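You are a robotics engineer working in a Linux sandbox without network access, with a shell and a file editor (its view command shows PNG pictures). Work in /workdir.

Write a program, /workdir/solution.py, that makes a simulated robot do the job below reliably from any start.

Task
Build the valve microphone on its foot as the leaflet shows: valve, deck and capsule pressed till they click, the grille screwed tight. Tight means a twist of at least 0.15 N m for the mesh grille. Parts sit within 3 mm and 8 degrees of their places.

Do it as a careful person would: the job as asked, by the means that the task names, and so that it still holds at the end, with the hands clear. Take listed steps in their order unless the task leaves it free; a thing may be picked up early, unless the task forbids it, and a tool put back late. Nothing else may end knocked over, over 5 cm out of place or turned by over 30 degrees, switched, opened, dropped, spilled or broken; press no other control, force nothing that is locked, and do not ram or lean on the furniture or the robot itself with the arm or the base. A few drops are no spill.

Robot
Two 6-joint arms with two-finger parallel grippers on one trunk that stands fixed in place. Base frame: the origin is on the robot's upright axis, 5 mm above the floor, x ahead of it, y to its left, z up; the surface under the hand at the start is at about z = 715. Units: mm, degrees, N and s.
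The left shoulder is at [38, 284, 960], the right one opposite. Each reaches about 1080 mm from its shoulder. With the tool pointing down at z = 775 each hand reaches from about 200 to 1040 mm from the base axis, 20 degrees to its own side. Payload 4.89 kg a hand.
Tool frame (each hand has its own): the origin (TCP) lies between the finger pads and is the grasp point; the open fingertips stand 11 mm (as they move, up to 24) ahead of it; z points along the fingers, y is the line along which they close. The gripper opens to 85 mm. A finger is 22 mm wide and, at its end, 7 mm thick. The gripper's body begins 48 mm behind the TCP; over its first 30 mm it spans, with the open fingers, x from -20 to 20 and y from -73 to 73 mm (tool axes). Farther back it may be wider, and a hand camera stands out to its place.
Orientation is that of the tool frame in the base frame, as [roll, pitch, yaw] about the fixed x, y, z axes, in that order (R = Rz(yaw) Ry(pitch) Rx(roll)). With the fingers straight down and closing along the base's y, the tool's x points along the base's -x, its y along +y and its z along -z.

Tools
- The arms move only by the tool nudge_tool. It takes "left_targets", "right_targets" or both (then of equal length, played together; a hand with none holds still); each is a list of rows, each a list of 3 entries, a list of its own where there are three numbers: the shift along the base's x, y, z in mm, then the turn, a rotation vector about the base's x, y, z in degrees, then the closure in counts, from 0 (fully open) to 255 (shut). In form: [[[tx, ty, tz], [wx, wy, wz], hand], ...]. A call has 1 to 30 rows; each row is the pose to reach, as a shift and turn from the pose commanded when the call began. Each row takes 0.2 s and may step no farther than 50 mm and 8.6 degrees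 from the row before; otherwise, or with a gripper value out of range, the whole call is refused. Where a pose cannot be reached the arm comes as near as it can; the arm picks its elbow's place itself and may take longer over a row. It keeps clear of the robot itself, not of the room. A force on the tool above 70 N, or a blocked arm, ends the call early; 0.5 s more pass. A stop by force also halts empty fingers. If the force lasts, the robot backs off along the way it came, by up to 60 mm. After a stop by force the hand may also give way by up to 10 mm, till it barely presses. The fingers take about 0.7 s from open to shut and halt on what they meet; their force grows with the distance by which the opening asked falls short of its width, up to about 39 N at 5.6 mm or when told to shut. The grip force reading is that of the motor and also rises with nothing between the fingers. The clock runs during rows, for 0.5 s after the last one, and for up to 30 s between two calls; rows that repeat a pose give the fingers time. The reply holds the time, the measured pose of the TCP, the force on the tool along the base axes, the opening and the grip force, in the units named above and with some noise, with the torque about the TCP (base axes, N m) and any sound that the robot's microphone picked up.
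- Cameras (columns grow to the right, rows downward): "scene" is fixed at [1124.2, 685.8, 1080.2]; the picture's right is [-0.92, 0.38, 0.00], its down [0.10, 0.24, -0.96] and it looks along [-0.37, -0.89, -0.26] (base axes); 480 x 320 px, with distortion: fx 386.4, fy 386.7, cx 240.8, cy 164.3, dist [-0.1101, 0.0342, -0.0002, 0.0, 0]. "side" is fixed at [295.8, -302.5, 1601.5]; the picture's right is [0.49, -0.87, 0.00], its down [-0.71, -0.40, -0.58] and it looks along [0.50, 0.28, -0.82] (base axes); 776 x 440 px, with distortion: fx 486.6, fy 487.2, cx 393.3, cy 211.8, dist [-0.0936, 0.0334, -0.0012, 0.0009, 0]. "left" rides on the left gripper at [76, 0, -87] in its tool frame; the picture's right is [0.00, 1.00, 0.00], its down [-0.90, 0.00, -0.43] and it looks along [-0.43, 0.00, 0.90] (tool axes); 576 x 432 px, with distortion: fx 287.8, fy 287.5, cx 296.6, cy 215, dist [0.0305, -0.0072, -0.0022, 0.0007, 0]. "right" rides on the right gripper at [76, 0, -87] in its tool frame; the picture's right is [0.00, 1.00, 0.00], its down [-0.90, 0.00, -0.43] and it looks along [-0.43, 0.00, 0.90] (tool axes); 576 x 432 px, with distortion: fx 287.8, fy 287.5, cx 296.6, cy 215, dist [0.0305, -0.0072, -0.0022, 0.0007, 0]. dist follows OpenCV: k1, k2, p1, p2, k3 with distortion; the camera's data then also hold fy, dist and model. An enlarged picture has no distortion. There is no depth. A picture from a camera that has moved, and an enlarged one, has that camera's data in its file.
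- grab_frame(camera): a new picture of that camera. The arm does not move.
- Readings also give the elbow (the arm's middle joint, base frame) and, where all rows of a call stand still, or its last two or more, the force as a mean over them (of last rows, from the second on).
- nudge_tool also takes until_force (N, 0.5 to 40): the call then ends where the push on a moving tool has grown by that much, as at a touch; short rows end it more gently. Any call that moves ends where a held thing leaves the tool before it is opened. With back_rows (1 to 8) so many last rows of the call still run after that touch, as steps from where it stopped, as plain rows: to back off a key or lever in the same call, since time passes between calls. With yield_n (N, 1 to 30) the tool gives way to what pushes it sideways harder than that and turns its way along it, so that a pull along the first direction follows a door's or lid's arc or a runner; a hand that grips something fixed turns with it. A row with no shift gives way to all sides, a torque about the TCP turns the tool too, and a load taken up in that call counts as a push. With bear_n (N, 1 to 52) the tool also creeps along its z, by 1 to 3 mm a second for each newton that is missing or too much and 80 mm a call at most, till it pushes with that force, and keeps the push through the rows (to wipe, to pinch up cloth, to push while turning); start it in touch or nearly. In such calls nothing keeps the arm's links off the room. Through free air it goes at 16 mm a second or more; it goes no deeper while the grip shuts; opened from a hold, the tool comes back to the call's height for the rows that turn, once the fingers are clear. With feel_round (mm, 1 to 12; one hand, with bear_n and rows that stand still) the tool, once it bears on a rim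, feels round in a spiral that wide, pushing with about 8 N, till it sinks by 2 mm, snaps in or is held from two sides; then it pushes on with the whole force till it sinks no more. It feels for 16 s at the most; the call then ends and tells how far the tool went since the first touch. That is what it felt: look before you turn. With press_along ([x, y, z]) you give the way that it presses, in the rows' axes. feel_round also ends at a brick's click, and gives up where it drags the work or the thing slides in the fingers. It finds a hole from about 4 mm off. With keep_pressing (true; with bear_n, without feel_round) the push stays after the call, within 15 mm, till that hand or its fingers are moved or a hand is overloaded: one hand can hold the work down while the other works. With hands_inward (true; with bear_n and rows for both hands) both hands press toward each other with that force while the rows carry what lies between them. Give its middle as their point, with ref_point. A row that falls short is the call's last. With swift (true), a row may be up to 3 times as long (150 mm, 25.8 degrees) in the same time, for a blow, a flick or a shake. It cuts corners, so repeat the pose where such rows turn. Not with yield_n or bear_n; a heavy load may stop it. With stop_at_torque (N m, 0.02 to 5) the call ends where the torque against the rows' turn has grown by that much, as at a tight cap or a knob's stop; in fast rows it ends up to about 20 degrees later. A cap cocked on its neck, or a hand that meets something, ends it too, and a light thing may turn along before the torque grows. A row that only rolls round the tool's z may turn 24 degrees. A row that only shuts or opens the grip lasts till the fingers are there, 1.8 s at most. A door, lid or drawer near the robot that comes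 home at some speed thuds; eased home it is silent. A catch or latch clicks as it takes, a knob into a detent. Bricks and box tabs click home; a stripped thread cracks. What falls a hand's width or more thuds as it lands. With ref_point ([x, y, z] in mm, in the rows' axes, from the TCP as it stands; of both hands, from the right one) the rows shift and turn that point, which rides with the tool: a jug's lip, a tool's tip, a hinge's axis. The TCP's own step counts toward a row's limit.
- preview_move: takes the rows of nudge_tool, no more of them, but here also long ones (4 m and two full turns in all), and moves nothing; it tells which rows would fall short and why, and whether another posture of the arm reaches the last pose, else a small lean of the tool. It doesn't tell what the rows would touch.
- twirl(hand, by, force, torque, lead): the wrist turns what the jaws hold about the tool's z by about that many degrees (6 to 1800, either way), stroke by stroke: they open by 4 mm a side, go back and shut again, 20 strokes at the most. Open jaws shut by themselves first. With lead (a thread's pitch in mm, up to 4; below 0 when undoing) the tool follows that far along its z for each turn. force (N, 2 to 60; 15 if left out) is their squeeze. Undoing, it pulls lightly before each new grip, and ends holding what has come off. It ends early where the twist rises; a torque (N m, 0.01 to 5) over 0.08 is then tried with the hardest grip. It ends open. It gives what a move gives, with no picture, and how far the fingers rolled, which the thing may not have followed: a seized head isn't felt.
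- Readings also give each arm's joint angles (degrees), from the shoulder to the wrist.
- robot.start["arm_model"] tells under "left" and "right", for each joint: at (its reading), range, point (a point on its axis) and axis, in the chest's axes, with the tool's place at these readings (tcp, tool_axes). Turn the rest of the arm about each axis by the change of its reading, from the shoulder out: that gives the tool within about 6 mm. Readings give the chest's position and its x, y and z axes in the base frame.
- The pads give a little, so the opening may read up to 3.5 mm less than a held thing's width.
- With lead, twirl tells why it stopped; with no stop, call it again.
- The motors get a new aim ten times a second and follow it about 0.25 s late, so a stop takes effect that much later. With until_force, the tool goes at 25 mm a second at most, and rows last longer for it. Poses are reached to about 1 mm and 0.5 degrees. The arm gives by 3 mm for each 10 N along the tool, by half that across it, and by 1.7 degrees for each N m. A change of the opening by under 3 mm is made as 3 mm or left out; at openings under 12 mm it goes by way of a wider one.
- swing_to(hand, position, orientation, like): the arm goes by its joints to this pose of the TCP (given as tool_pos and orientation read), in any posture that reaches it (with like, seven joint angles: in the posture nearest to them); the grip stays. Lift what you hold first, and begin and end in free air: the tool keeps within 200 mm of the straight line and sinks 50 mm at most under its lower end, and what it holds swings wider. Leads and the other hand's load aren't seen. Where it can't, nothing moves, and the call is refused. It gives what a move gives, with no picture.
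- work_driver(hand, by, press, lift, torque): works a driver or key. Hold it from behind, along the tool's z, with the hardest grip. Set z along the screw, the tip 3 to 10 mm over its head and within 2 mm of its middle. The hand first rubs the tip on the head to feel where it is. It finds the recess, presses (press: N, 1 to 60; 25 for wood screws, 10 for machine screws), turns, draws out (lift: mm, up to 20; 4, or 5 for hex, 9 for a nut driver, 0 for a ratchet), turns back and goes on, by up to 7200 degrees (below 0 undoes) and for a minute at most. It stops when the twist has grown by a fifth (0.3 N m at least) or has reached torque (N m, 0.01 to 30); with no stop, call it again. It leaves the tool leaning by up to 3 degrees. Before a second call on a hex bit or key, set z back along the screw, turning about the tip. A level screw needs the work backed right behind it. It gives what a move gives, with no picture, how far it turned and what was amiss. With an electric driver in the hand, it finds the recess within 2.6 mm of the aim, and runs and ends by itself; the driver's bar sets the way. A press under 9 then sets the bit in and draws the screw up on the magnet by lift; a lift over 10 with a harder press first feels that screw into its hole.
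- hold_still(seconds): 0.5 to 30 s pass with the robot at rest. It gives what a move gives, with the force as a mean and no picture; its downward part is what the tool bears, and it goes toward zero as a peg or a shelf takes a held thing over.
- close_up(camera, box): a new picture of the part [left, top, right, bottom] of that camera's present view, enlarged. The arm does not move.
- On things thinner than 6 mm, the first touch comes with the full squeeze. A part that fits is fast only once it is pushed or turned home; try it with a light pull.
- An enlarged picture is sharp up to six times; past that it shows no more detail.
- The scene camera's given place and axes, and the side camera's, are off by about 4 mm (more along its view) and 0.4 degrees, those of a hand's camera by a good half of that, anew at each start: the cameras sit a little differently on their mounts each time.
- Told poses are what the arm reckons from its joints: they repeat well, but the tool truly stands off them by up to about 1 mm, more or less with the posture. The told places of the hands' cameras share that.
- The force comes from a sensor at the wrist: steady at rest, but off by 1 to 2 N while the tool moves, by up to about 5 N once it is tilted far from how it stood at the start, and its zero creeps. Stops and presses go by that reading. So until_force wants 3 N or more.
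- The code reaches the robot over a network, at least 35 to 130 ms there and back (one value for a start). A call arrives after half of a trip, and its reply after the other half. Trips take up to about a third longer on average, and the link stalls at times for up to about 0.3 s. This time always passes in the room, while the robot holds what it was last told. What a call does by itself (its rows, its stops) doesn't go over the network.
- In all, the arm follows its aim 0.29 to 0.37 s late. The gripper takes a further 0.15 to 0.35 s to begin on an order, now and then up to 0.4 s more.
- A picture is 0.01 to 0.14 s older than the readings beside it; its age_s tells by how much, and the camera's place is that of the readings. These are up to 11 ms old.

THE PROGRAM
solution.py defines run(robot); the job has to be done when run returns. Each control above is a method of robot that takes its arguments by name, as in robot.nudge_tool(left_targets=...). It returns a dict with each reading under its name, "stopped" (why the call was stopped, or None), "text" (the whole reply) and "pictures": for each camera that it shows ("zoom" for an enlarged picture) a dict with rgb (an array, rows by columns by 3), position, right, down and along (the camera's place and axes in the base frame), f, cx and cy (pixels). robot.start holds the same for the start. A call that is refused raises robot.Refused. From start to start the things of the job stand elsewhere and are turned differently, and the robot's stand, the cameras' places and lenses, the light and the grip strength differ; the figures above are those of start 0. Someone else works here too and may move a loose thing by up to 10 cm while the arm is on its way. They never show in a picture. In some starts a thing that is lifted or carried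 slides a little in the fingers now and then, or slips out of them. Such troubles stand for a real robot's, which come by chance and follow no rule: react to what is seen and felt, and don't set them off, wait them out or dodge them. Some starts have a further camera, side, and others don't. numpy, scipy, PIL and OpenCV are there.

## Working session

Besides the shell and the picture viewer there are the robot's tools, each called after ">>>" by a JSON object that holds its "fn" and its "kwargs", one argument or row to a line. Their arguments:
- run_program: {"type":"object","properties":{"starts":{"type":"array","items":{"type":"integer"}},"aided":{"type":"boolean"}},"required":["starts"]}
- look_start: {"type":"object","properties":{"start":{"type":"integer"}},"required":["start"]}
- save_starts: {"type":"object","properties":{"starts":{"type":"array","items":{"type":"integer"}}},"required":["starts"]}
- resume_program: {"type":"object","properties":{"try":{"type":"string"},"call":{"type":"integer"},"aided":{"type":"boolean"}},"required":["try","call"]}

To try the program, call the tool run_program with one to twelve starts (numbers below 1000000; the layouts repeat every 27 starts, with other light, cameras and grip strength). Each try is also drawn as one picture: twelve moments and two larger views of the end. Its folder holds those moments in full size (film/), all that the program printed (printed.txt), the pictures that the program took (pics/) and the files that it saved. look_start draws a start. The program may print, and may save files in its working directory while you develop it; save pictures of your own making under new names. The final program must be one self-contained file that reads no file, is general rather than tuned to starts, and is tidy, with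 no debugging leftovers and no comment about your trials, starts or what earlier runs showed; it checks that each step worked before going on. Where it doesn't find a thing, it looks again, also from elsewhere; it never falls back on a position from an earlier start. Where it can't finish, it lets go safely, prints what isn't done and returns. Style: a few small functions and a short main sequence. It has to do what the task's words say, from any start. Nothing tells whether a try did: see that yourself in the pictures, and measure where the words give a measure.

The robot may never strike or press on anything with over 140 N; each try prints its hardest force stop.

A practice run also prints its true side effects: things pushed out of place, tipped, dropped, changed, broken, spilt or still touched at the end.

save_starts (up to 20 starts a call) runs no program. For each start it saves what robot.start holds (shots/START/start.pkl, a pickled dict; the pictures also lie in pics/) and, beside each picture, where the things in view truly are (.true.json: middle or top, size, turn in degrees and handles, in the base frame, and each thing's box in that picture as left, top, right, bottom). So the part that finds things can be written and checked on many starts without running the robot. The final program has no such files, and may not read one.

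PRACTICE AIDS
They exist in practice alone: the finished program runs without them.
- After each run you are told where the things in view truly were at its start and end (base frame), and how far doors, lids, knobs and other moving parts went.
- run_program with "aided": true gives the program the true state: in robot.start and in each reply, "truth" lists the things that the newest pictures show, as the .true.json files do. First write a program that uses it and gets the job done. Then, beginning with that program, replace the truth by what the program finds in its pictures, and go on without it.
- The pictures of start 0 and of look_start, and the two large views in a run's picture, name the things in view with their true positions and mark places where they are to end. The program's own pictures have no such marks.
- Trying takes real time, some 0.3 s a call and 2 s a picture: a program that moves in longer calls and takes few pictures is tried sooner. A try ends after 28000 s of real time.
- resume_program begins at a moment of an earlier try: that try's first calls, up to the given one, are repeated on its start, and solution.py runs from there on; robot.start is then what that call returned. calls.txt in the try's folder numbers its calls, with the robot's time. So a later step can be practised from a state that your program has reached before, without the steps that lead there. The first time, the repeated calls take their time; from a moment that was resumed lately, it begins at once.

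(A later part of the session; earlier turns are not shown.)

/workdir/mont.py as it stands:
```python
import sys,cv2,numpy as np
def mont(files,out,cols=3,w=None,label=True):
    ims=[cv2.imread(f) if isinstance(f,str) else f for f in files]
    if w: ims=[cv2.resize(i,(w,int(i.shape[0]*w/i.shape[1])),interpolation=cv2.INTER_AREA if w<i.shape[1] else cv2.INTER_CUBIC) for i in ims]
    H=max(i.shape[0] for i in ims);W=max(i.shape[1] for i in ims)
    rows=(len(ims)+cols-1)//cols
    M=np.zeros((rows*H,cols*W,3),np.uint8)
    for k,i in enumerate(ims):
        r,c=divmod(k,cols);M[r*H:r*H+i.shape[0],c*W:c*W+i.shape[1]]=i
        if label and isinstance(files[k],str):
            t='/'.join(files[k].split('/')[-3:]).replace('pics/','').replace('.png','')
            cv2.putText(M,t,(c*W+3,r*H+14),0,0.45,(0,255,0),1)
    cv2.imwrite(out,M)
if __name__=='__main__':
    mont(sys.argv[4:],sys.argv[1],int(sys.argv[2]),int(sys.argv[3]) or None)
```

View /workdir/v/a.png

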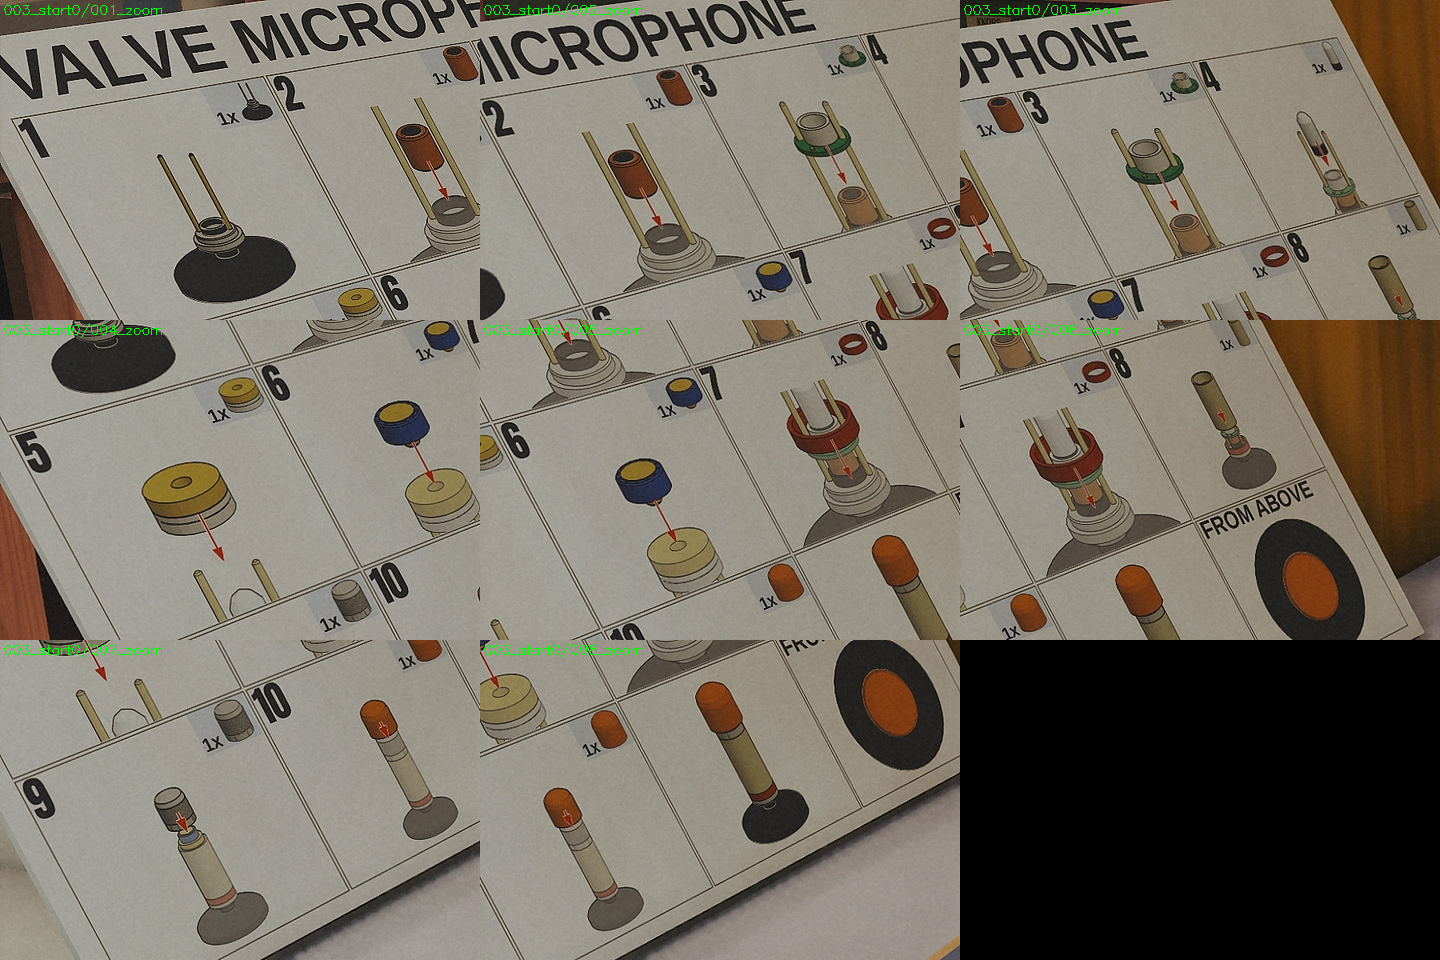

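View /workdir/v/c.png

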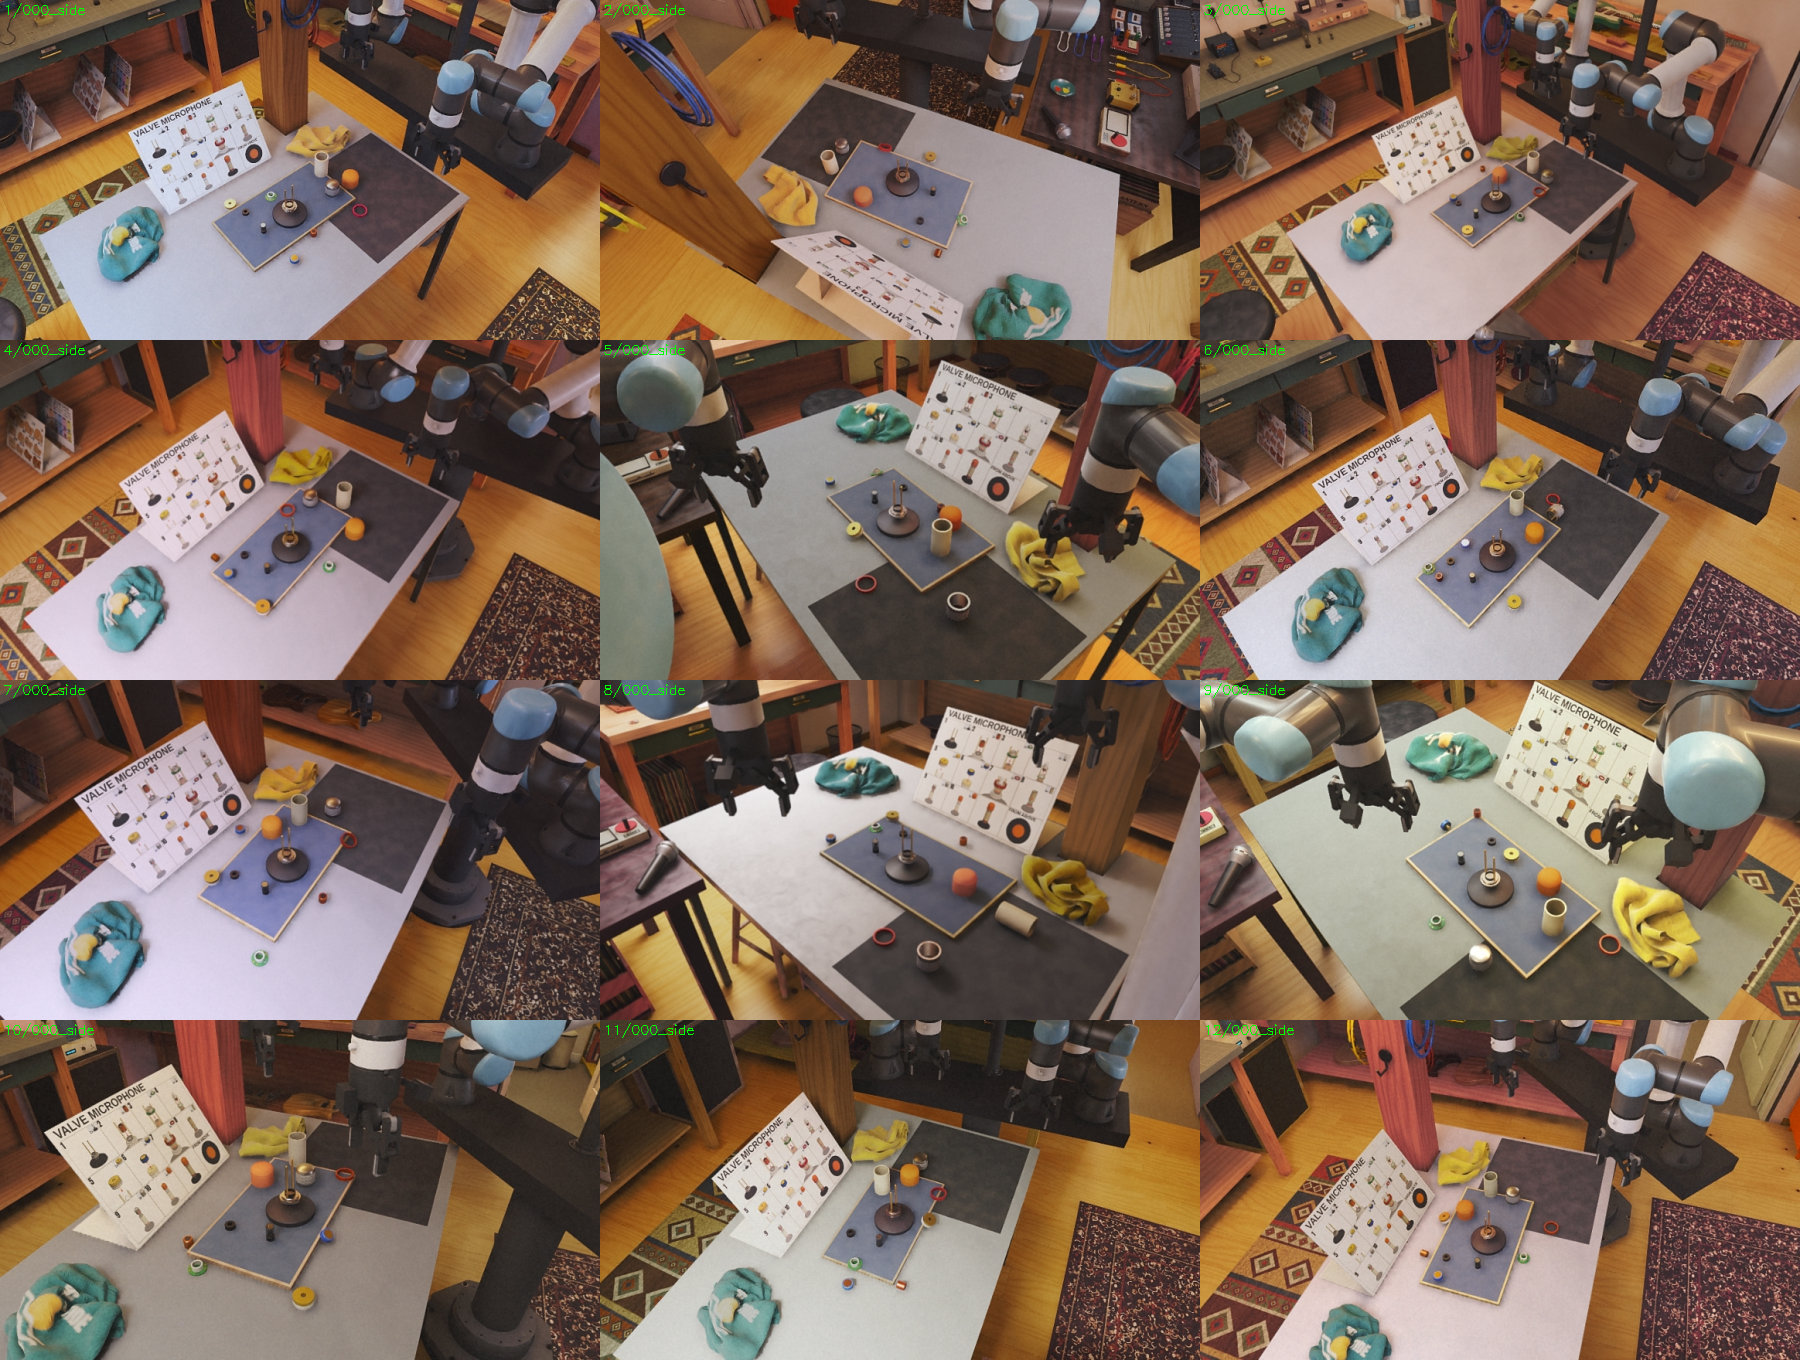

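>>> {"fn": "save_starts", "kwargs": {
  "starts": [27,28,29,32,35,36,54,55,56,59,1001,1002,1003,1004,1005,1006,1007,1008,1009,1010]
}}

```text
shots/27: start.pkl, pics/000_scene.true.json, pics/000_right.true.json, pics/000_left.true.json, pics/000_side.true.json
shots/28: start.pkl, pics/000_scene.true.json, pics/000_right.true.json, pics/000_left.true.json, pics/000_side.true.json
shots/29: start.pkl, pics/000_scene.true.json, pics/000_right.true.json, pics/000_left.true.json, pics/000_side.true.json
shots/32: start.pkl, pics/000_scene.true.json, pics/000_right.true.json, pics/000_left.true.json, pics/000_side.true.json
shots/35: start.pkl, pics/000_scene.true.json, pics/000_right.true.json, pics/000_left.true.json, pics/000_side.true.json
shots/36: start.pkl, pics/000_scene.true.json, pics/000_right.true.json, pics/000_left.true.json, pics/000_side.true.json
shots/54: start.pkl, pics/000_scene.true.json, pics/000_right.true.json, pics/000_left.true.json, pics/000_side.true.json
shots/55: start.pkl, pics/000_scene.true.json, pics/000_right.true.json, pics/000_left.true.json, pics/000_side.true.json
shots/56: start.pkl, pics/000_scene.true.json, pics/000_right.true.json, pics/000_left.true.json, pics/000_side.true.json
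shots/59: start.pkl, pics/000_scene.true.json, pics/000_right.true.json, pics/000_left.true.json, pics/000_side.true.json
shots/1001: start.pkl, pics/000_scene.true.json, pics/000_right.true.json, pics/000_left.true.json, pics/000_side.true.json
shots/1002: start.pkl, pics/000_scene.true.json, pics/000_right.true.json, pics/000_left.true.json, pics/000_side.true.json
shots/1003: start.pkl, pics/000_scene.true.json, pics/000_right.true.json, pics/000_left.true.json, pics/000_side.true.json
shots/1004: start.pkl, pics/000_scene.true.json, pics/000_right.true.json, pics/000_left.true.json, pics/000_side.true.json
shots/1005: start.pkl, pics/000_scene.true.json, pics/000_right.true.json, pics/000_left.true.json, pics/000_side.true.json
shots/1006: start.pkl, pics/000_scene.true.json, pics/000_right.true.json, pics/000_left.true.json, pics/000_side.true.json
shots/1007: start.pkl, pics/000_scene.true.json, pics/000_right.true.json, pics/000_left.true.json, pics/000_side.true.json
shots/1008: start.pkl, pics/000_scene.true.json, pics/000_right.true.json, pics/000_left.true.json, pics/000_side.true.json
shots/1009: start.pkl, pics/000_scene.true.json, pics/000_right.true.json, pics/000_left.true.json, pics/000_side.true.json
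shots/1010: start.pkl, pics/000_scene.true.json, pics/000_right.true.json, pics/000_left.true.json, pics/000_side.true.json
```

```bash
cd /workdir && cat > lay.py <<'EOF'
import json,glob,pickle,numpy as np,sys
for s in map(int,sys.argv[1:]):
    st=pickle.load(open(f'shots/{s}/start.pkl','rb'))
    th={}
    for f in glob.glob(f'shots/{s}/pics/*.true.json'):
        for t in json.load(open(f))['things']: th[t['name']]=t
    print('== start',s,s%27,list(st['pictures']),st['left_tool_pos'],st['right_tool_pos'],[ (k,np.round(p['position']).tolist(),p['rgb'].shape[:2],p['f']) for k,p in st['pictures'].items() if k in('scene','side')], st['pictures']['left']['rgb'].shape,st['pictures']['left']['f'])
    print('   ','; '.join(f"{n.split()[-1]} {[int(x) for x in th[n]['centre']]} {th[n].get('size',[0])[0]} t{th[n].get('tilt')}" for n in sorted(th) if n.split()[-1] in('tube','can','capsule','foot','grille')))
EOF
python3 lay.py 0 27 54 1 28 55 2 29 56 5 32 59 8 35 9 36 1001 1002 1003 1004 1005 1006 1007 1008 1009 1010
```

```text
== start 0 0 ['scene', 'right', 'left', 'side'] [613.3, 195.2, 1023.3] [663.5, -403.7, 1039.9] [('scene', [1124.0, 686.0, 1080.0], (320, 480), 386.4), ('side', [296.0, -302.0, 1602.0], (440, 776), 486.6)] (432, 576, 3) 287.8
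    tube [667, -282, 760] 52.0 t0; grille [641, -57, 747] 52.0 t14; capsule [996, 10, 737] 32.0 t0; foot [813, -59, 799] 125.0 t0; can [974, 111, 727] 23.0 t0
== start 27 0 ['scene', 'right', 'left', 'side'] [544.3, 133.5, 1060.3] [605.6, -319.1, 1000.4] [('scene', [1381.0, 914.0, 1256.0], (320, 480), 390.8), ('side', [156.0, -184.0, 1506.0], (440, 776), 530.2)] (432, 576, 3) 287.8
    tube [667, -282, 760] 52.0 t0; grille [642, -57, 747] 52.0 t14; capsule [996, 10, 737] 32.0 t0; foot [813, -59, 799] 125.0 t0; can [974, 111, 727] 23.0 t0
== start 54 0 ['scene', 'right', 'left', 'side'] [545.3, 239.3, 977.1] [662.9, -364.4, 1001.2] [('scene', [-123.0, -121.0, 1090.0], (320, 480), 390.8), ('side', [887.0, 709.0, 1353.0], (440, 776), 559.5)] (432, 576, 3) 287.8
    tube [667, -282, 760] 52.0 t0; grille [641, -57, 747] 52.0 t14; capsule [996, 10, 737] 32.0 t0; foot [813, -59, 799] 125.0 t0; can [974, 111, 727] 23.0 t0
== start 1 1 ['scene', 'right', 'left', 'side'] [546.8, 371.3, 1026.0] [369.4, -118.8, 1033.0] [('scene', [1358.0, 808.0, 1140.0], (320, 480), 388.5), ('side', [1331.0, 800.0, 1856.0], (440, 776), 559.5)] (432, 576, 3) 287.8
    tube [629, 13, 779] 47.0 t0; grille [659, 107, 763] 47.0 t0; capsule [919, 235, 736] 29.0 t0; can [813, 197, 737] 21.0 t0
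== start 28 1 ['scene', 'right', 'left', 'side'] [613.2, 328.8, 987.8] [378.7, -83.5, 1014.9] [('scene', [1630.0, 985.0, 1301.0], (320, 480), 390.8), ('side', [1203.0, 468.0, 1662.0], (440, 776), 501.0)] (432, 576, 3) 287.8
    tube [629, 13, 779] 47.0 t0; grille [659, 106, 763] 47.0 t0; capsule [919, 234, 736] 29.0 t0; foot [827, 92, 804] 113.0 t0; can [813, 196, 737] 21.0 t0
== start 55 1 ['scene', 'right', 'left', 'side'] [500.6, 321.8, 1044.5] [378.8, -84.6, 1044.1] [('scene', [1464.0, 587.0, 1294.0], (320, 480), 366.7), ('side', [1089.0, -387.0, 1597.0], (440, 776), 377.7)] (432, 576, 3) 287.8
    tube [629, 13, 779] 47.0 t0; grille [659, 107, 763] 47.0 t0; capsule [919, 235, 736] 29.0 t0; can [813, 196, 737] 21.0 t0
== start 2 2 ['scene', 'right', 'left', 'side'] [651.1, 418.4, 1004.3] [546.4, -128.6, 1040.5] [('scene', [760.0, 1050.0, 1153.0], (320, 480), 367.0), ('side', [1249.0, 412.0, 1604.0], (440, 776), 404.4)] (432, 576, 3) 287.8
    tube [797, -22, 757] 45.0 t0; grille [713, -22, 741] 45.0 t0; capsule [954, 306, 726] 28.0 t0; foot [767, 225, 792] 110.0 t0; can [950, 403, 727] 20.0 t90
== start 29 2 ['scene', 'right', 'left', 'side'] [539.9, 450.3, 1019.5] [558.3, -46.4, 1003.8] [('scene', [726.0, 1078.0, 1105.0], (320, 480), 371.7), ('side', [484.0, 1161.0, 1675.0], (440, 776), 559.5)] (432, 576, 3) 287.8
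    tube [797, -22, 757] 45.0 t0; grille [713, -22, 741] 45.0 t0; capsule [954, 306, 726] 28.0 t0; foot [767, 225, 792] 110.0 t0; can [953, 403, 727] 20.0 t90
== start 56 2 ['scene', 'right', 'left', 'side'] [586.4, 460.6, 1048.8] [553.5, -90.3, 1040.3] [('scene', [118.0, -460.0, 1136.0], (320, 480), 390.8), ('side', [559.0, 896.0, 1451.0], (440, 776), 559.5)] (432, 576, 3) 287.8
    tube [797, -22, 757] 45.0 t0; grille [713, -22, 741] 45.0 t0; capsule [954, 306, 726] 28.0 t0; foot [767, 225, 792] 110.0 t0; can [950, 402, 727] 20.0 t90
== start 5 5 ['scene', 'right', 'left', 'side'] [541.2, 463.0, 1050.2] [549.6, -106.9, 983.9] [('scene', [764.0, 1101.0, 1179.0], (320, 480), 390.8), ('side', [44.0, 118.0, 1480.0], (440, 776), 559.5)] (432, 576, 3) 287.8
    tube [783, 117, 765] 46.0 t0; grille [605, 71, 738] 46.0 t180; capsule [1020, 452, 723] 29.0 t0; can [925, 124, 736] 20.0 t0
== start 32 5 ['scene', 'right', 'left', 'side'] [611.1, 379.5, 1041.8] [559.0, -40.6, 989.0] [('scene', [720.0, 1451.0, 1232.0], (320, 480), 390.8), ('side', [715.0, 853.0, 1564.0], (440, 776), 559.5)] (432, 576, 3) 287.8
    tube [783, 117, 765] 46.0 t0; grille [666, 68, 737] 46.0 t90; capsule [1020, 452, 723] 29.0 t0; foot [865, 231, 789] 112.0 t0; can [925, 124, 736] 20.0 t0
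== start 59 5 ['scene', 'right', 'left', 'side'] [475.6, 370.3, 991.9] [675.9, -167.6, 1011.4] [('scene', [689.0, 1416.0, 1336.0], (320, 480), 390.8), ('side', [1004.0, 872.0, 1500.0], (440, 776), 452.1)] (432, 576, 3) 287.8
    tube [783, 117, 765] 46.0 t0; grille [656, 76, 737] 46.0 t90; capsule [1020, 452, 723] 29.0 t0; can [925, 124, 736] 20.0 t0
== start 8 8 ['scene', 'right', 'left', 'side'] [530.5, 180.9, 1016.1] [606.1, -343.9, 1077.2] [('scene', [1023.0, 694.0, 1231.0], (320, 480), 366.6), ('side', [-88.0, -92.0, 1383.0], (440, 776), 559.5)] (432, 576, 3) 287.8
    tube [565, -302, 736] 45.0 t90; grille [454, -116, 738] 45.0 t180; capsule [866, 144, 723] 28.0 t0; foot [735, -67, 789] 108.0 t0; can [865, -214, 725] 20.0 t0
== start 35 8 ['scene', 'right', 'left', 'side'] [593.4, 129.5, 1025.4] [547.5, -282.2, 975.4] [('scene', [1201.0, 601.0, 1169.0], (320, 480), 381.6), ('side', [1030.0, 687.0, 1828.0], (440, 776), 559.5)] (432, 576, 3) 287.8
    tube [567, -302, 736] 45.0 t90; grille [455, -115, 738] 45.0 t180; capsule [866, 143, 723] 28.0 t0; foot [735, -67, 789] 108.0 t0; can [864, -215, 725] 20.0 t0
== start 9 9 ['scene', 'right', 'left', 'side'] [665.0, 49.2, 990.2] [569.7, -383.0, 1061.0] [('scene', [1076.0, 552.0, 1171.0], (320, 480), 388.5), ('side', [156.0, -217.0, 1526.0], (440, 776), 559.5)] (432, 576, 3) 287.8
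    tube [648, -274, 761] 44.0 t0; grille [557, -132, 734] 44.0 t0; capsule [924, 6, 724] 28.0 t90; foot [736, -131, 784] 107.0 t0; can [970, -68, 733] 20.0 t0
== start 36 9 ['scene', 'right', 'left', 'side'] [634.9, 155.8, 1008.5] [534.8, -465.0, 974.4] [('scene', [1209.0, 490.0, 1082.0], (320, 480), 389.0), ('side', [1274.0, -2.0, 1520.0], (440, 776), 439.6)] (432, 576, 3) 287.8
    tube [648, -274, 761] 44.0 t0; grille [557, -132, 734] 44.0 t0; capsule [923, 4, 724] 28.0 t90; foot [736, -131, 784] 107.0 t0; can [970, -68, 733] 20.0 t0
== start 1001 2 ['scene', 'right', 'left', 'side'] [600.3, 524.4, 1051.1] [542.9, -140.2, 1076.6] [('scene', [702.0, 1018.0, 1262.0], (320, 480), 367.5), ('side', [1366.0, 135.0, 1527.0], (440, 776), 504.5)] (432, 576, 3) 287.8
    tube [797, -22, 757] 45.0 t0; grille [713, -21, 741] 45.0 t0; capsule [954, 306, 726] 28.0 t0; can [954, 403, 727] 20.0 t90
== start 1002 3 ['scene', 'right', 'left', 'side'] [525.8, 193.8, 1039.0] [366.5, -126.8, 1055.1] [('scene', [1459.0, 359.0, 1191.0], (320, 480), 389.9), ('side', [1223.0, 578.0, 1900.0], (440, 776), 559.5)] (432, 576, 3) 287.8
    tube [506, -44, 769] 50.0 t0; grille [507, 49, 751] 50.0 t0; capsule [888, -99, 748] 31.0 t0; foot [766, 24, 807] 121.0 t0; can [679, -178, 737] 22.0 t0
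== start 1003 4 ['scene', 'right', 'left', 'side'] [559.9, 28.3, 1084.1] [390.2, -402.3, 1038.6] [('scene', [1467.0, 167.0, 1218.0], (320, 480), 381.5), ('side', [230.0, 4.0, 1615.0], (440, 776), 559.5)] (432, 576, 3) 287.8
    tube [548, -258, 765] 49.0 t0; grille [612, -351, 760] 49.0 t0; capsule [989, -411, 744] 31.0 t0; can [958, -486, 733] 22.0 t90
== start 1004 5 ['scene', 'right', 'left', 'side'] [479.5, 405.4, 1038.7] [551.9, -99.2, 1028.5] [('scene', [1242.0, 979.0, 1059.0], (320, 480), 367.3), ('side', [957.0, 930.0, 1932.0], (440, 776), 559.5)] (432, 576, 3) 287.8
    tube [783, 117, 765] 46.0 t0; grille [605, 69, 738] 46.0 t180; capsule [1020, 452, 723] 29.0 t0; can [925, 124, 736] 20.0 t0
== start 1005 6 ['scene', 'right', 'left', 'side'] [586.4, 202.7, 1057.0] [344.9, -179.2, 1027.3] [('scene', [1411.0, 491.0, 1229.0], (320, 480), 390.8), ('side', [122.0, 214.0, 1632.0], (440, 776), 559.5)] (432, 576, 3) 287.8
    tube [620, -146, 782] 47.0 t0; grille [498, -8, 754] 47.0 t180; capsule [832, -189, 751] 29.0 t0; can [966, -173, 752] 21.0 t0
== start 1006 7 ['scene', 'right', 'left', 'side'] [523.6, 542.0, 1050.2] [558.8, -36.3, 1032.2] [('scene', [1346.0, 938.0, 1041.0], (320, 480), 365.4), ('side', [765.0, 1043.0, 1406.0], (440, 776), 552.0)] (432, 576, 3) 287.8
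    tube [766, 122, 774] 49.0 t0; grille [654, 97, 745] 49.0 t0; capsule [950, 129, 729] 31.0 t0; can [758, 416, 731] 22.0 t0
== start 1007 8 ['scene', 'right', 'left', 'side'] [554.0, 86.6, 1054.2] [613.2, -379.7, 1016.5] [('scene', [-34.0, -476.0, 1233.0], (320, 480), 390.8), ('side', [1048.0, 472.0, 1508.0], (440, 776), 475.5)] (432, 576, 3) 287.8
    tube [579, -303, 736] 45.0 t90; grille [454, -116, 738] 45.0 t180; capsule [866, 144, 723] 28.0 t0; foot [735, -67, 789] 108.0 t0; can [864, -215, 725] 20.0 t0
== start 1008 9 ['scene', 'right', 'left', 'side'] [641.7, 80.7, 979.3] [544.7, -450.3, 1045.1] [('scene', [-14.0, -568.0, 1125.0], (320, 480), 390.8), ('side', [998.0, 307.0, 1543.0], (440, 776), 428.5)] (432, 576, 3) 287.8
    tube [648, -274, 761] 44.0 t0; grille [557, -132, 734] 44.0 t0; capsule [937, 20, 720] 28.0 t180; foot [736, -131, 784] 107.0 t0; can [970, -68, 733] 20.0 t0
== start 1009 10 ['scene', 'right', 'left', 'side'] [596.5, 119.0, 1005.7] [615.1, -355.3, 1061.9] [('scene', [593.0, 1097.0, 1218.0], (320, 480), 390.8), ('side', [810.0, 524.0, 1509.0], (440, 776), 508.2)] (432, 576, 3) 287.8
    tube [649, -283, 768] 49.0 t0; grille [658, -182, 750] 49.0 t0; capsule [673, 33, 723] 30.0 t36; foot [729, -79, 793] 118.0 t0; can [969, -45, 724] 22.0 t0
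== start 1010 11 ['scene', 'right', 'left', 'side'] [645.3, 209.7, 1067.6] [350.5, -166.3, 1095.9] [('scene', [1332.0, 510.0, 1061.0], (320, 480), 390.8), ('side', [1282.0, -16.0, 1561.0], (440, 776), 392.7)] (432, 576, 3) 287.8
    tube [655, -203, 785] 50.0 t0; grille [503, -124, 756] 50.0 t0; capsule [1013, -162, 740] 31.0 t0; can [966, -22, 741] 22.0 t90
```

```bash
cd /workdir
cat > lib0.py <<'EOF'
import numpy as np
from scipy.spatial.transform import Rotation as Rot
def R_of(o): return Rot.from_euler('xyz',o,degrees=True).as_matrix()
def rv(v): return Rot.from_rotvec(v,degrees=True).as_matrix()
DOWN=np.diag([-1.,1,-1])
def tool(yaw,tilt=0,az=None):
    R=rv([0,0,yaw])@DOWN
    if tilt:
        az=yaw if az is None else az
        R=rv(np.array([np.sin(np.radians(az)),-np.cos(np.radians(az)),0])*tilt)@R
    return R
class B:
    def __init__(s,robot):
        s.r=robot;s.s=dict(robot.start);s.g={'left':0,'right':0}
    def pose(s,h): return np.array(s.s[h+'_tool_pos']),R_of(s.s[h+'_orientation'])
    def call(s,name,**k):
        r=getattr(s.r,name)(**k);s.s.update(r);return r
    def move(s,h,p=None,R=None,g=None,step=45,**k):
        p0,R0=s.pose(h)
        d=np.zeros(3) if p is None else np.array(p)-p0
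        w=np.zeros(3) if R is None else Rot.from_matrix(R@R0.T).as_rotvec(degrees=True)
        if g is not None: s.g[h]=g
        n=int(max(1,np.ceil(np.linalg.norm(d)/step),np.ceil(np.linalg.norm(w)/8)))
        if n>30:
            s.move(h,p0+d/2,rv(w/2)@R0,step=step,**k);return s.move(h,p,R,step=step,**k)
        rows=[[(d*i/n).tolist(),(w*i/n).tolist(),s.g[h]] for i in range(1,n+1)]
        r=s.call('nudge_tool',**{h+'_targets':rows},**k)
        return r
    def zoom(s,cam,P,half,pic=None):
        pic=pic or s.r.grab_frame(camera=cam)['pictures'][cam]
        d=np.array(P)-pic['position'];z=d@pic['along']
        u=pic['cx']+pic['f']*(d@pic['right'])/z;v=pic['cy']+pic['f']*(d@pic['down'])/z
        H,W=pic['rgb'].shape[:2]
        hh=max(half*pic['f']/z,H/12);hw=hh*W/H
        u=np.clip(u,hw,W-hw);v=np.clip(v,hh,H-hh)
        return s.r.close_up(camera=cam,box=[int(u-hw),int(v-hh),int(u+hw),int(v+hh)])
    def truth(s,name):
        return [t for t in s.s['truth'] if name in t['name']][0]
def cam_pose(P,R,dist):
    "TCP position so that the hand camera looks at P from dist"
    return np.array(P)-R@(np.array([76,0,-87])+dist*np.array([-0.4314,0,0.9022]))
EOF
cat > solution.py <<'EOF'
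import sys,os,time
print(os.getcwd(),__file__ if '__file__' in globals() else None)
sys.path.insert(0,'/workdir')
from lib0 import *
def run(robot):
    b=B(robot)
    T={t['name']:t for t in robot.start['truth']}
    t=time.time()
    r=b.move('left',[650,100,1000],tool(0))
    print(r['text']);print(r.keys(),r['pictures'].keys(),time.time()-t)
    r=b.move('left',[700,20,950],tool(-10))
    print(r['text'],time.time()-t)
    r=robot.grab_frame(camera='left');pic=r['pictures']['left']
    print(r.keys(),pic.keys(),time.time()-t)
    for n in ['microphone foot','mesh grille','round circuit card','capsule deck','miniature valve','foam windscreen','transformer can','microphone capsule']:
        r=b.zoom('left',T[n]['centre'],max(T[n]['size'])*.7,pic)
        print(r['text'],time.time()-t)
EOF
```

```text
(no output)
```

>>> {"fn": "run_program", "kwargs": {
  "starts": [0],
  "aided": true
}}

```text
start 0: the program ran to its end; ended at 3 s after 11 calls; force stops 0; side effects: none; picture: runs/005_start0/film.png
truly, at the start (base frame, mm): transformer can middle [974.0, 111.0, 727.0], turned -136.0 degrees; round circuit card middle [714.0, 28.0, 723.0], turned -38.0 degrees; trim ring middle [582.0, -246.0, 721.0], turned 54.0 degrees; body tube middle [667.0, -282.0, 760.0], turned 162.0 degrees; foam windscreen middle [829.0, -211.0, 755.0], turned -53.0 degrees; miniature valve middle [884.0, 16.0, 751.0], turned -134.0 degrees; capsule deck middle [877.0, 109.0, 736.0], turned 45.0 degrees; microphone capsule middle [996.0, 10.0, 737.0], turned 98.0 degrees; mesh grille middle [641.0, -57.0, 747.0], turned 158.0 degrees; coiled lead middle [828.0, -610.0, 1125.0], turned -44.0 degrees; yellow duster middle [724.0, -417.0, 733.0], its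 own corners [[660.0, -485.0, 716.0], [721.0, -399.0, 716.0], [838.0, -393.0, 716.0], [715.0, -520.0, 716.0]], 30% lying open; microphone foot middle [813.0, -59.0, 799.0], turned -134.0 degrees
truly, at the end (base frame, mm): transformer can middle [974.0, 111.0, 727.0], turned -136.0 degrees; round circuit card middle [714.0, 28.0, 723.0], turned -38.0 degrees; trim ring middle [582.0, -246.0, 721.0], turned 54.0 degrees; body tube middle [667.0, -282.0, 760.0], turned 162.0 degrees; foam windscreen middle [829.0, -211.0, 755.0], turned -53.0 degrees; miniature valve middle [884.0, 16.0, 751.0], turned -134.0 degrees; capsule deck middle [877.0, 109.0, 736.0], turned 45.0 degrees; microphone capsule middle [996.0, 10.0, 737.0], turned 98.0 degrees; mesh grille middle [641.0, -57.0, 747.0], turned 158.0 degrees; microphone foot middle [813.0, -59.0, 799.0], turned -134.0 degrees; coiled lead middle [828.0, -610.0, 1125.0], turned -44.0 degrees; microphone job board middle [831.0, -76.0, 721.0], turned -134.0 degrees; yellow duster middle [724.0, -417.0, 733.0], its own corners [[660.0, -485.0, 716.0], [721.0, -399.0, 716.0], [838.0, -393.0, 716.0], [715.0, -520.0, 716.0]], 30% lying open; capsule holder middle [958.0, -53.0, 732.0], turned -134.0 degrees
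ft_elbow: [229.9, 361.1, 1345.0]
right_tool_pos: [663.3, -403.8, 1040.0]
right_orientation: [180.0, 0.1, 179.8]
right_contact_force: [-0.2, 0.7, -0.1]
right_wrist_torque: [-0.08, -0.05, 0.0]
right_width: 85.0
right_finger_force: 0.0
right_joint angles: [-11.3, 14.5, 0.0, 88.7, 103.3, 90.0, -11.2]
right_elbow: [165.9, -433.8, 1370.9]
left joints allow a turn about the tool's z of: [190.0, -150.0]
chest position: [-0.1, 0.1, 960.0]
chest axes: [[1.0, -0.0001, 0.0001], [0.0001, 1.0, -0.0001], [-0.0001, 0.0001, 1.0]]
dict_keys(['stopped', 'text', 'time', 'left_tool_pos', 'left_orientation', 'left_contact_force', 'left_wrist_torque', 'left_width', 'left_finger_force', 'left_joint angles', 'left_elbow', 'right_tool_pos', 'right_orientation', 'right_contact_force', 'right_wrist_torque', 'right_width', 'right_finger_force', 'right_joint angles', 'right_elbow', "left joints allow a turn about the tool's z of", 'chest position', 'chest axes', 'truth', 'pictures']) dict_keys([]) 0.8693699836730957
time: 2.5
left_tool_pos: [700.4, 20.1, 950.1]
left_orientation: [-179.9, -0.1, 170.0]
left_contact_force: [-0.2, 0.4, 0.2]
left_wrist_torque: [-0.05, -0.03, 0.0]
left_width: 85.0
left_finger_force: 0.0
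left_joint angles: [21.7, 38.4, 0.0, 66.4, 104.8, 89.8, 11.7]
left_elbow: [303.0, 315.9, 1292.9]
right_tool_pos: [663.2, -403.8, 1040.2]
right_orientation: [180.0, 0.1, 179.8]
right_contact_force: [0.3, 0.5, 0.2]
right_wrist_torque: [-0.06, 0.03, 0.0]
right_width: 85.0
right_finger_force: 0.2
right_joint angles: [-11.3, 14.5, 0.0, 88.7, 103.3, 90.0, -11.2]
right_elbow: [165.9, -433.8, 1370.9]
left joints allow a turn about the tool's z of: [180.0, -160.0]
chest position: [-0.1, 0.1, 960.0]
chest axes: [[1.0, -0.0001, 0.0001], [0.0001, 1.0, -0.0001], [-0.0001, 0.0001, 1.0]] 1.7216832637786865
dict_keys(['stopped', 'text', 'taken', 'truth', 'pictures']) dict_keys(['position', 'right', 'down', 'along', 'f', 'cx', 'cy', 'fy', 'dist', 'model', 'age_s', 'rgb']) 2.450725555419922
2.25 times; it has an f, cx and cy of its own 2.952659845352173
5.53 times; it has an f, cx and cy of its own 3.426865577697754
6.01 times; it has an f, cx and cy of its own 3.861937999725342
6.05 times; it has an f, cx and cy of its own 4.275488376617432
6.01 times; it has an f, cx and cy of its own 4.683177709579468
6.07 times; it has an f, cx and cy of its own 5.122914552688599
6.06 times; it has an f, cx and cy of its own 5.499830961227417
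6.03 times; it has an f, cx and cy of its own 5.898430109024048
```

```bash
cd /workdir && head -3 runs/005_start0/printed.txt; ls runs/005_start0/pics/*.png; cat runs/005_start0/calls.txt | cut -c1-200; python3 mont.py v/a.png 3 0 runs/005_start0/pics/00[1-9]*.png runs/005_start0/pics/01*.png
```

```text
/workdir/runs/005_start0 solution.py
time: 1.3
left_tool_pos: [649.5, 99.8, 999.8]
runs/005_start0/pics/000_left.png
runs/005_start0/pics/000_right.png
runs/005_start0/pics/000_scene.png
runs/005_start0/pics/000_side.png
runs/005_start0/pics/003_left.png
runs/005_start0/pics/004_zoom.png
runs/005_start0/pics/005_zoom.png
runs/005_start0/pics/006_zoom.png
runs/005_start0/pics/007_zoom.png
runs/005_start0/pics/008_zoom.png
runs/005_start0/pics/009_zoom.png
runs/005_start0/pics/010_zoom.png
runs/005_start0/pics/011_zoom.png
1 1.3 s nudge_tool
2 2.5 s nudge_tool
3 2.6 s grab_frame
4 2.7 s close_up
5 2.8 s close_up
6 2.9 s close_up
7 3.0 s close_up
8 3.0 s close_up
9 3.1 s close_up
10 3.2 s close_up
11 3.3 s close_up
```

View /workdir/v/a.png

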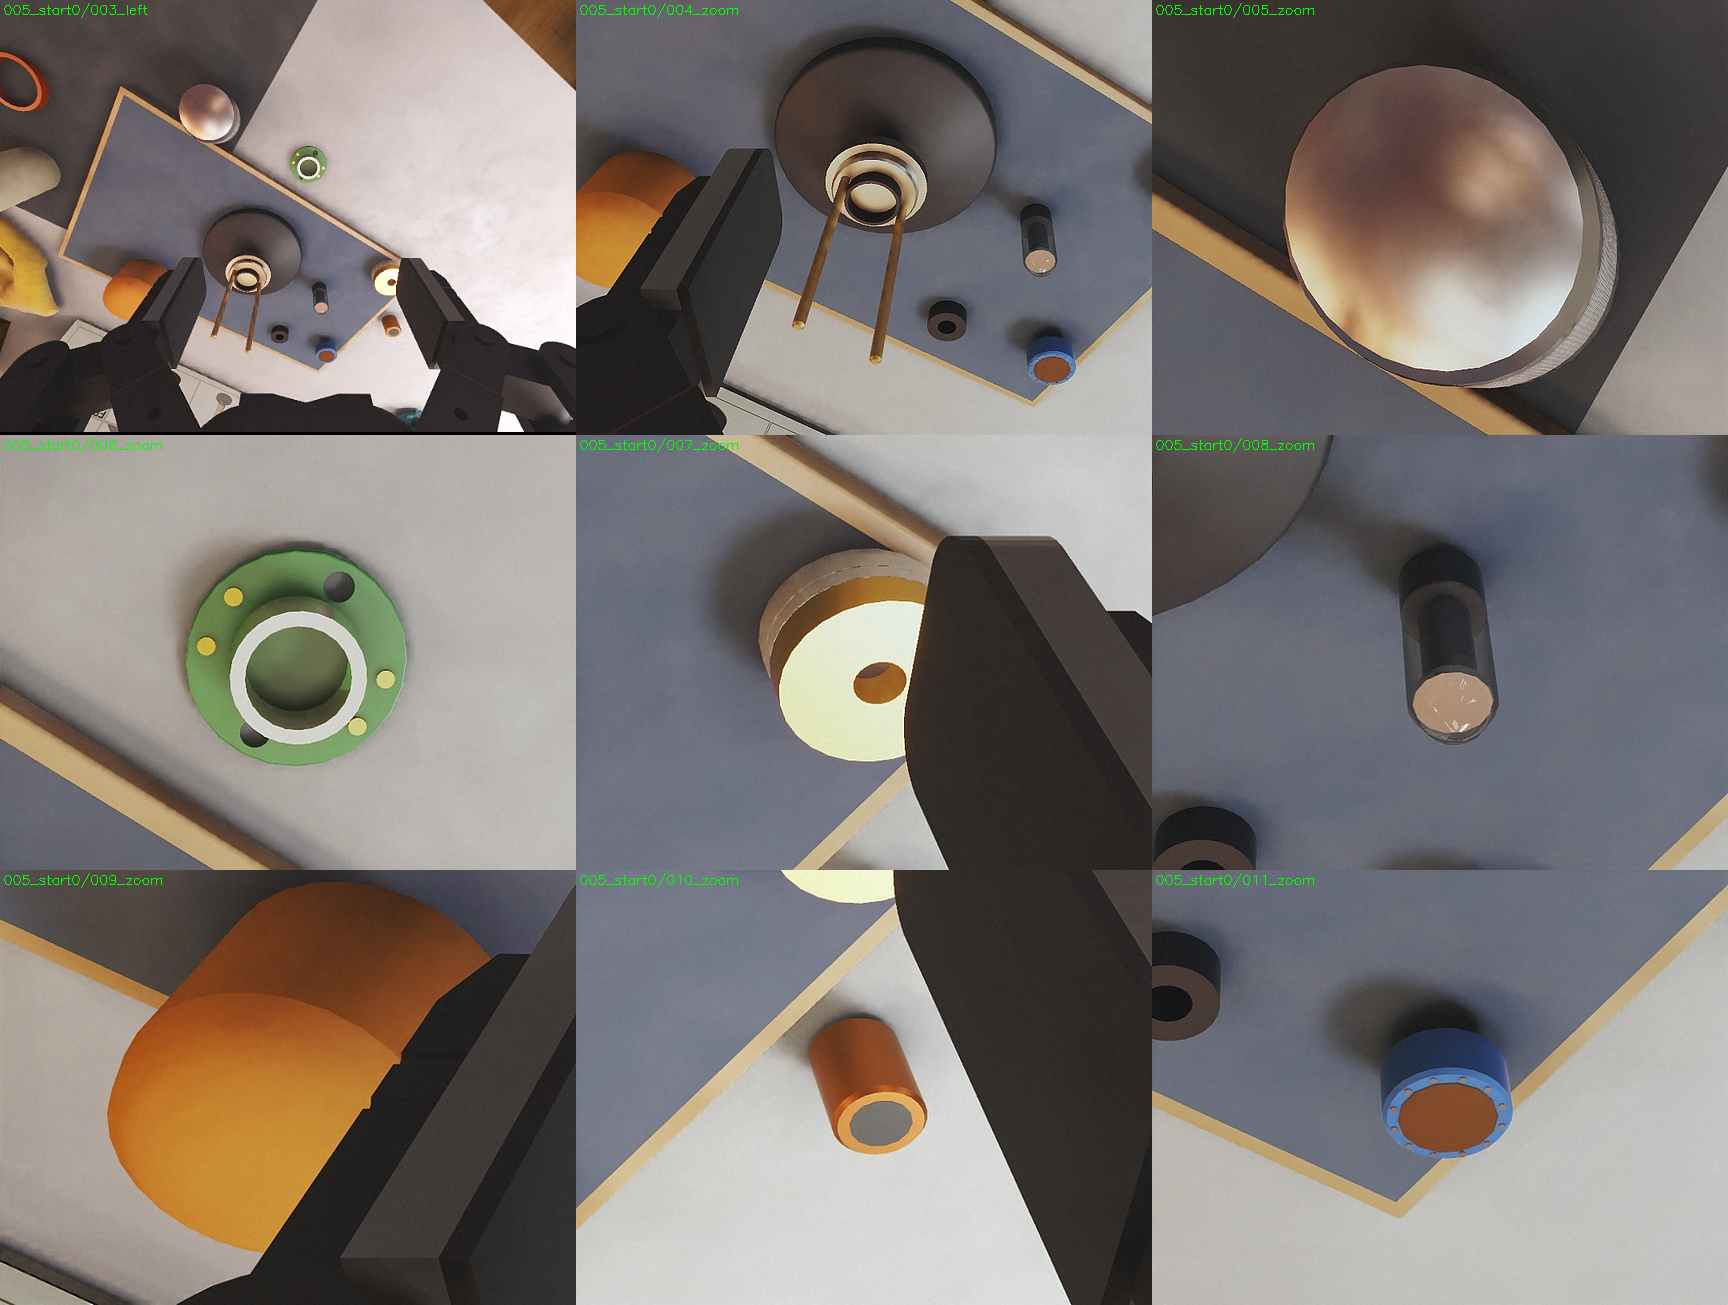

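```bash
cd /workdir && cat > kin0.py <<'EOF'
import numpy as np
from lib0 import *
SIDE={'left':1,'right':-1}
def ik(h,p,R):
    s=SIDE[h];base=np.array([60,420*s,960.])
    c=np.array(p)-242*R[:,2]-base
    r=np.hypot(*c[:2])
    if r<140: return None
    psi=np.arctan2(c[1],c[0])+s*np.arcsin(134/r)
    u=np.array([np.cos(psi),np.sin(psi),0]);n=np.array([-u[1],u[0],0])
    w=np.cross(R[:,2],n);sn=np.linalg.norm(w);w/=sn
    W=c-100*w;a,b=W@u,W[2];D=np.hypot(a,b)
    ce=(D*D-425**2-392**2)/(2*425*392)
    if abs(ce)>1: return None
    q3=np.arccos(ce);q2=np.arctan2(a,b)-np.arctan2(392*np.sin(q3),425+392*ce)
    q4=q2+q3+np.arctan2(w[2],w@u)
    q5=np.arctan2(sn,s*R[:,2]@n)
    q6=np.arctan2(s*(R[:,1]@w),-R[:,0]@w)
    return np.degrees([-s*psi,q2,q3,q4,q5,q6])
if __name__=='__main__':
    import pickle,glob
    for s in range(6):
        st=pickle.load(open(f'shots/{s}/start.pkl','rb'))
        for h in SIDE:
            print(h,np.round(ik(h,st[h+'_tool_pos'],R_of(st[h+'_orientation'])),1),st[h+'_joint angles'])
EOF
python3 kin0.py
```

```text
left [  9.1  14.3  91.5 105.8  90.   -9.1] [9.1, 14.2, 0.0, 91.6, 105.8, 90.0, 9.2]
right [-11.3  14.5  88.7 103.3  90.   11.1] [-11.3, 14.6, 0.0, 88.6, 103.3, 90.0, -11.2]
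left [-10.2  -0.5 107.9 107.4  90.   10.2] [-10.2, -0.5, 0.0, 107.8, 107.3, 90.0, -10.1]
right [ 26.2  -9.1 114.6 105.5  90.  -26.2] [26.1, -9.1, 0.0, 114.6, 105.5, 90.0, 26.1]
left [-12.9  14.2  94.5 108.7  90.   13. ] [-13.0, 14.2, 0.0, 94.5, 108.7, 90.0, -13.0]
right [ 17.3   9.6  94.6 104.2  89.9 -17.6] [17.3, 9.6, 0.0, 94.6, 104.2, 90.1, 17.6]
left [ 2.4  9.1 89.4 98.5 90.  -2.4] [2.4, 9.1, 0.0, 89.4, 98.5, 90.0, 2.4]
right [ 20.8 -15.2 122.7 107.5  90.1 -20.8] [20.7, -15.2, 0.0, 122.7, 107.5, 89.8, 20.7]
left [ 29.4  22.9  78.2 101.1  90.  -29.4] [29.4, 23.0, 0.0, 78.2, 101.1, 90.0, 29.4]
right [-29.6 -32.1 129.4  97.4  89.8  29.8] [-29.6, -32.1, 0.0, 129.4, 97.4, 90.2, -29.8]
left [-21.2  -2.3 105.9 103.6  90.   21.3] [-21.2, -2.2, 0.0, 105.9, 103.7, 90.0, -21.3]
right [ 19.3  13.9  98.  111.8  89.9 -19.2] [19.3, 14.0, 0.0, 98.0, 111.8, 90.0, 19.2]
```

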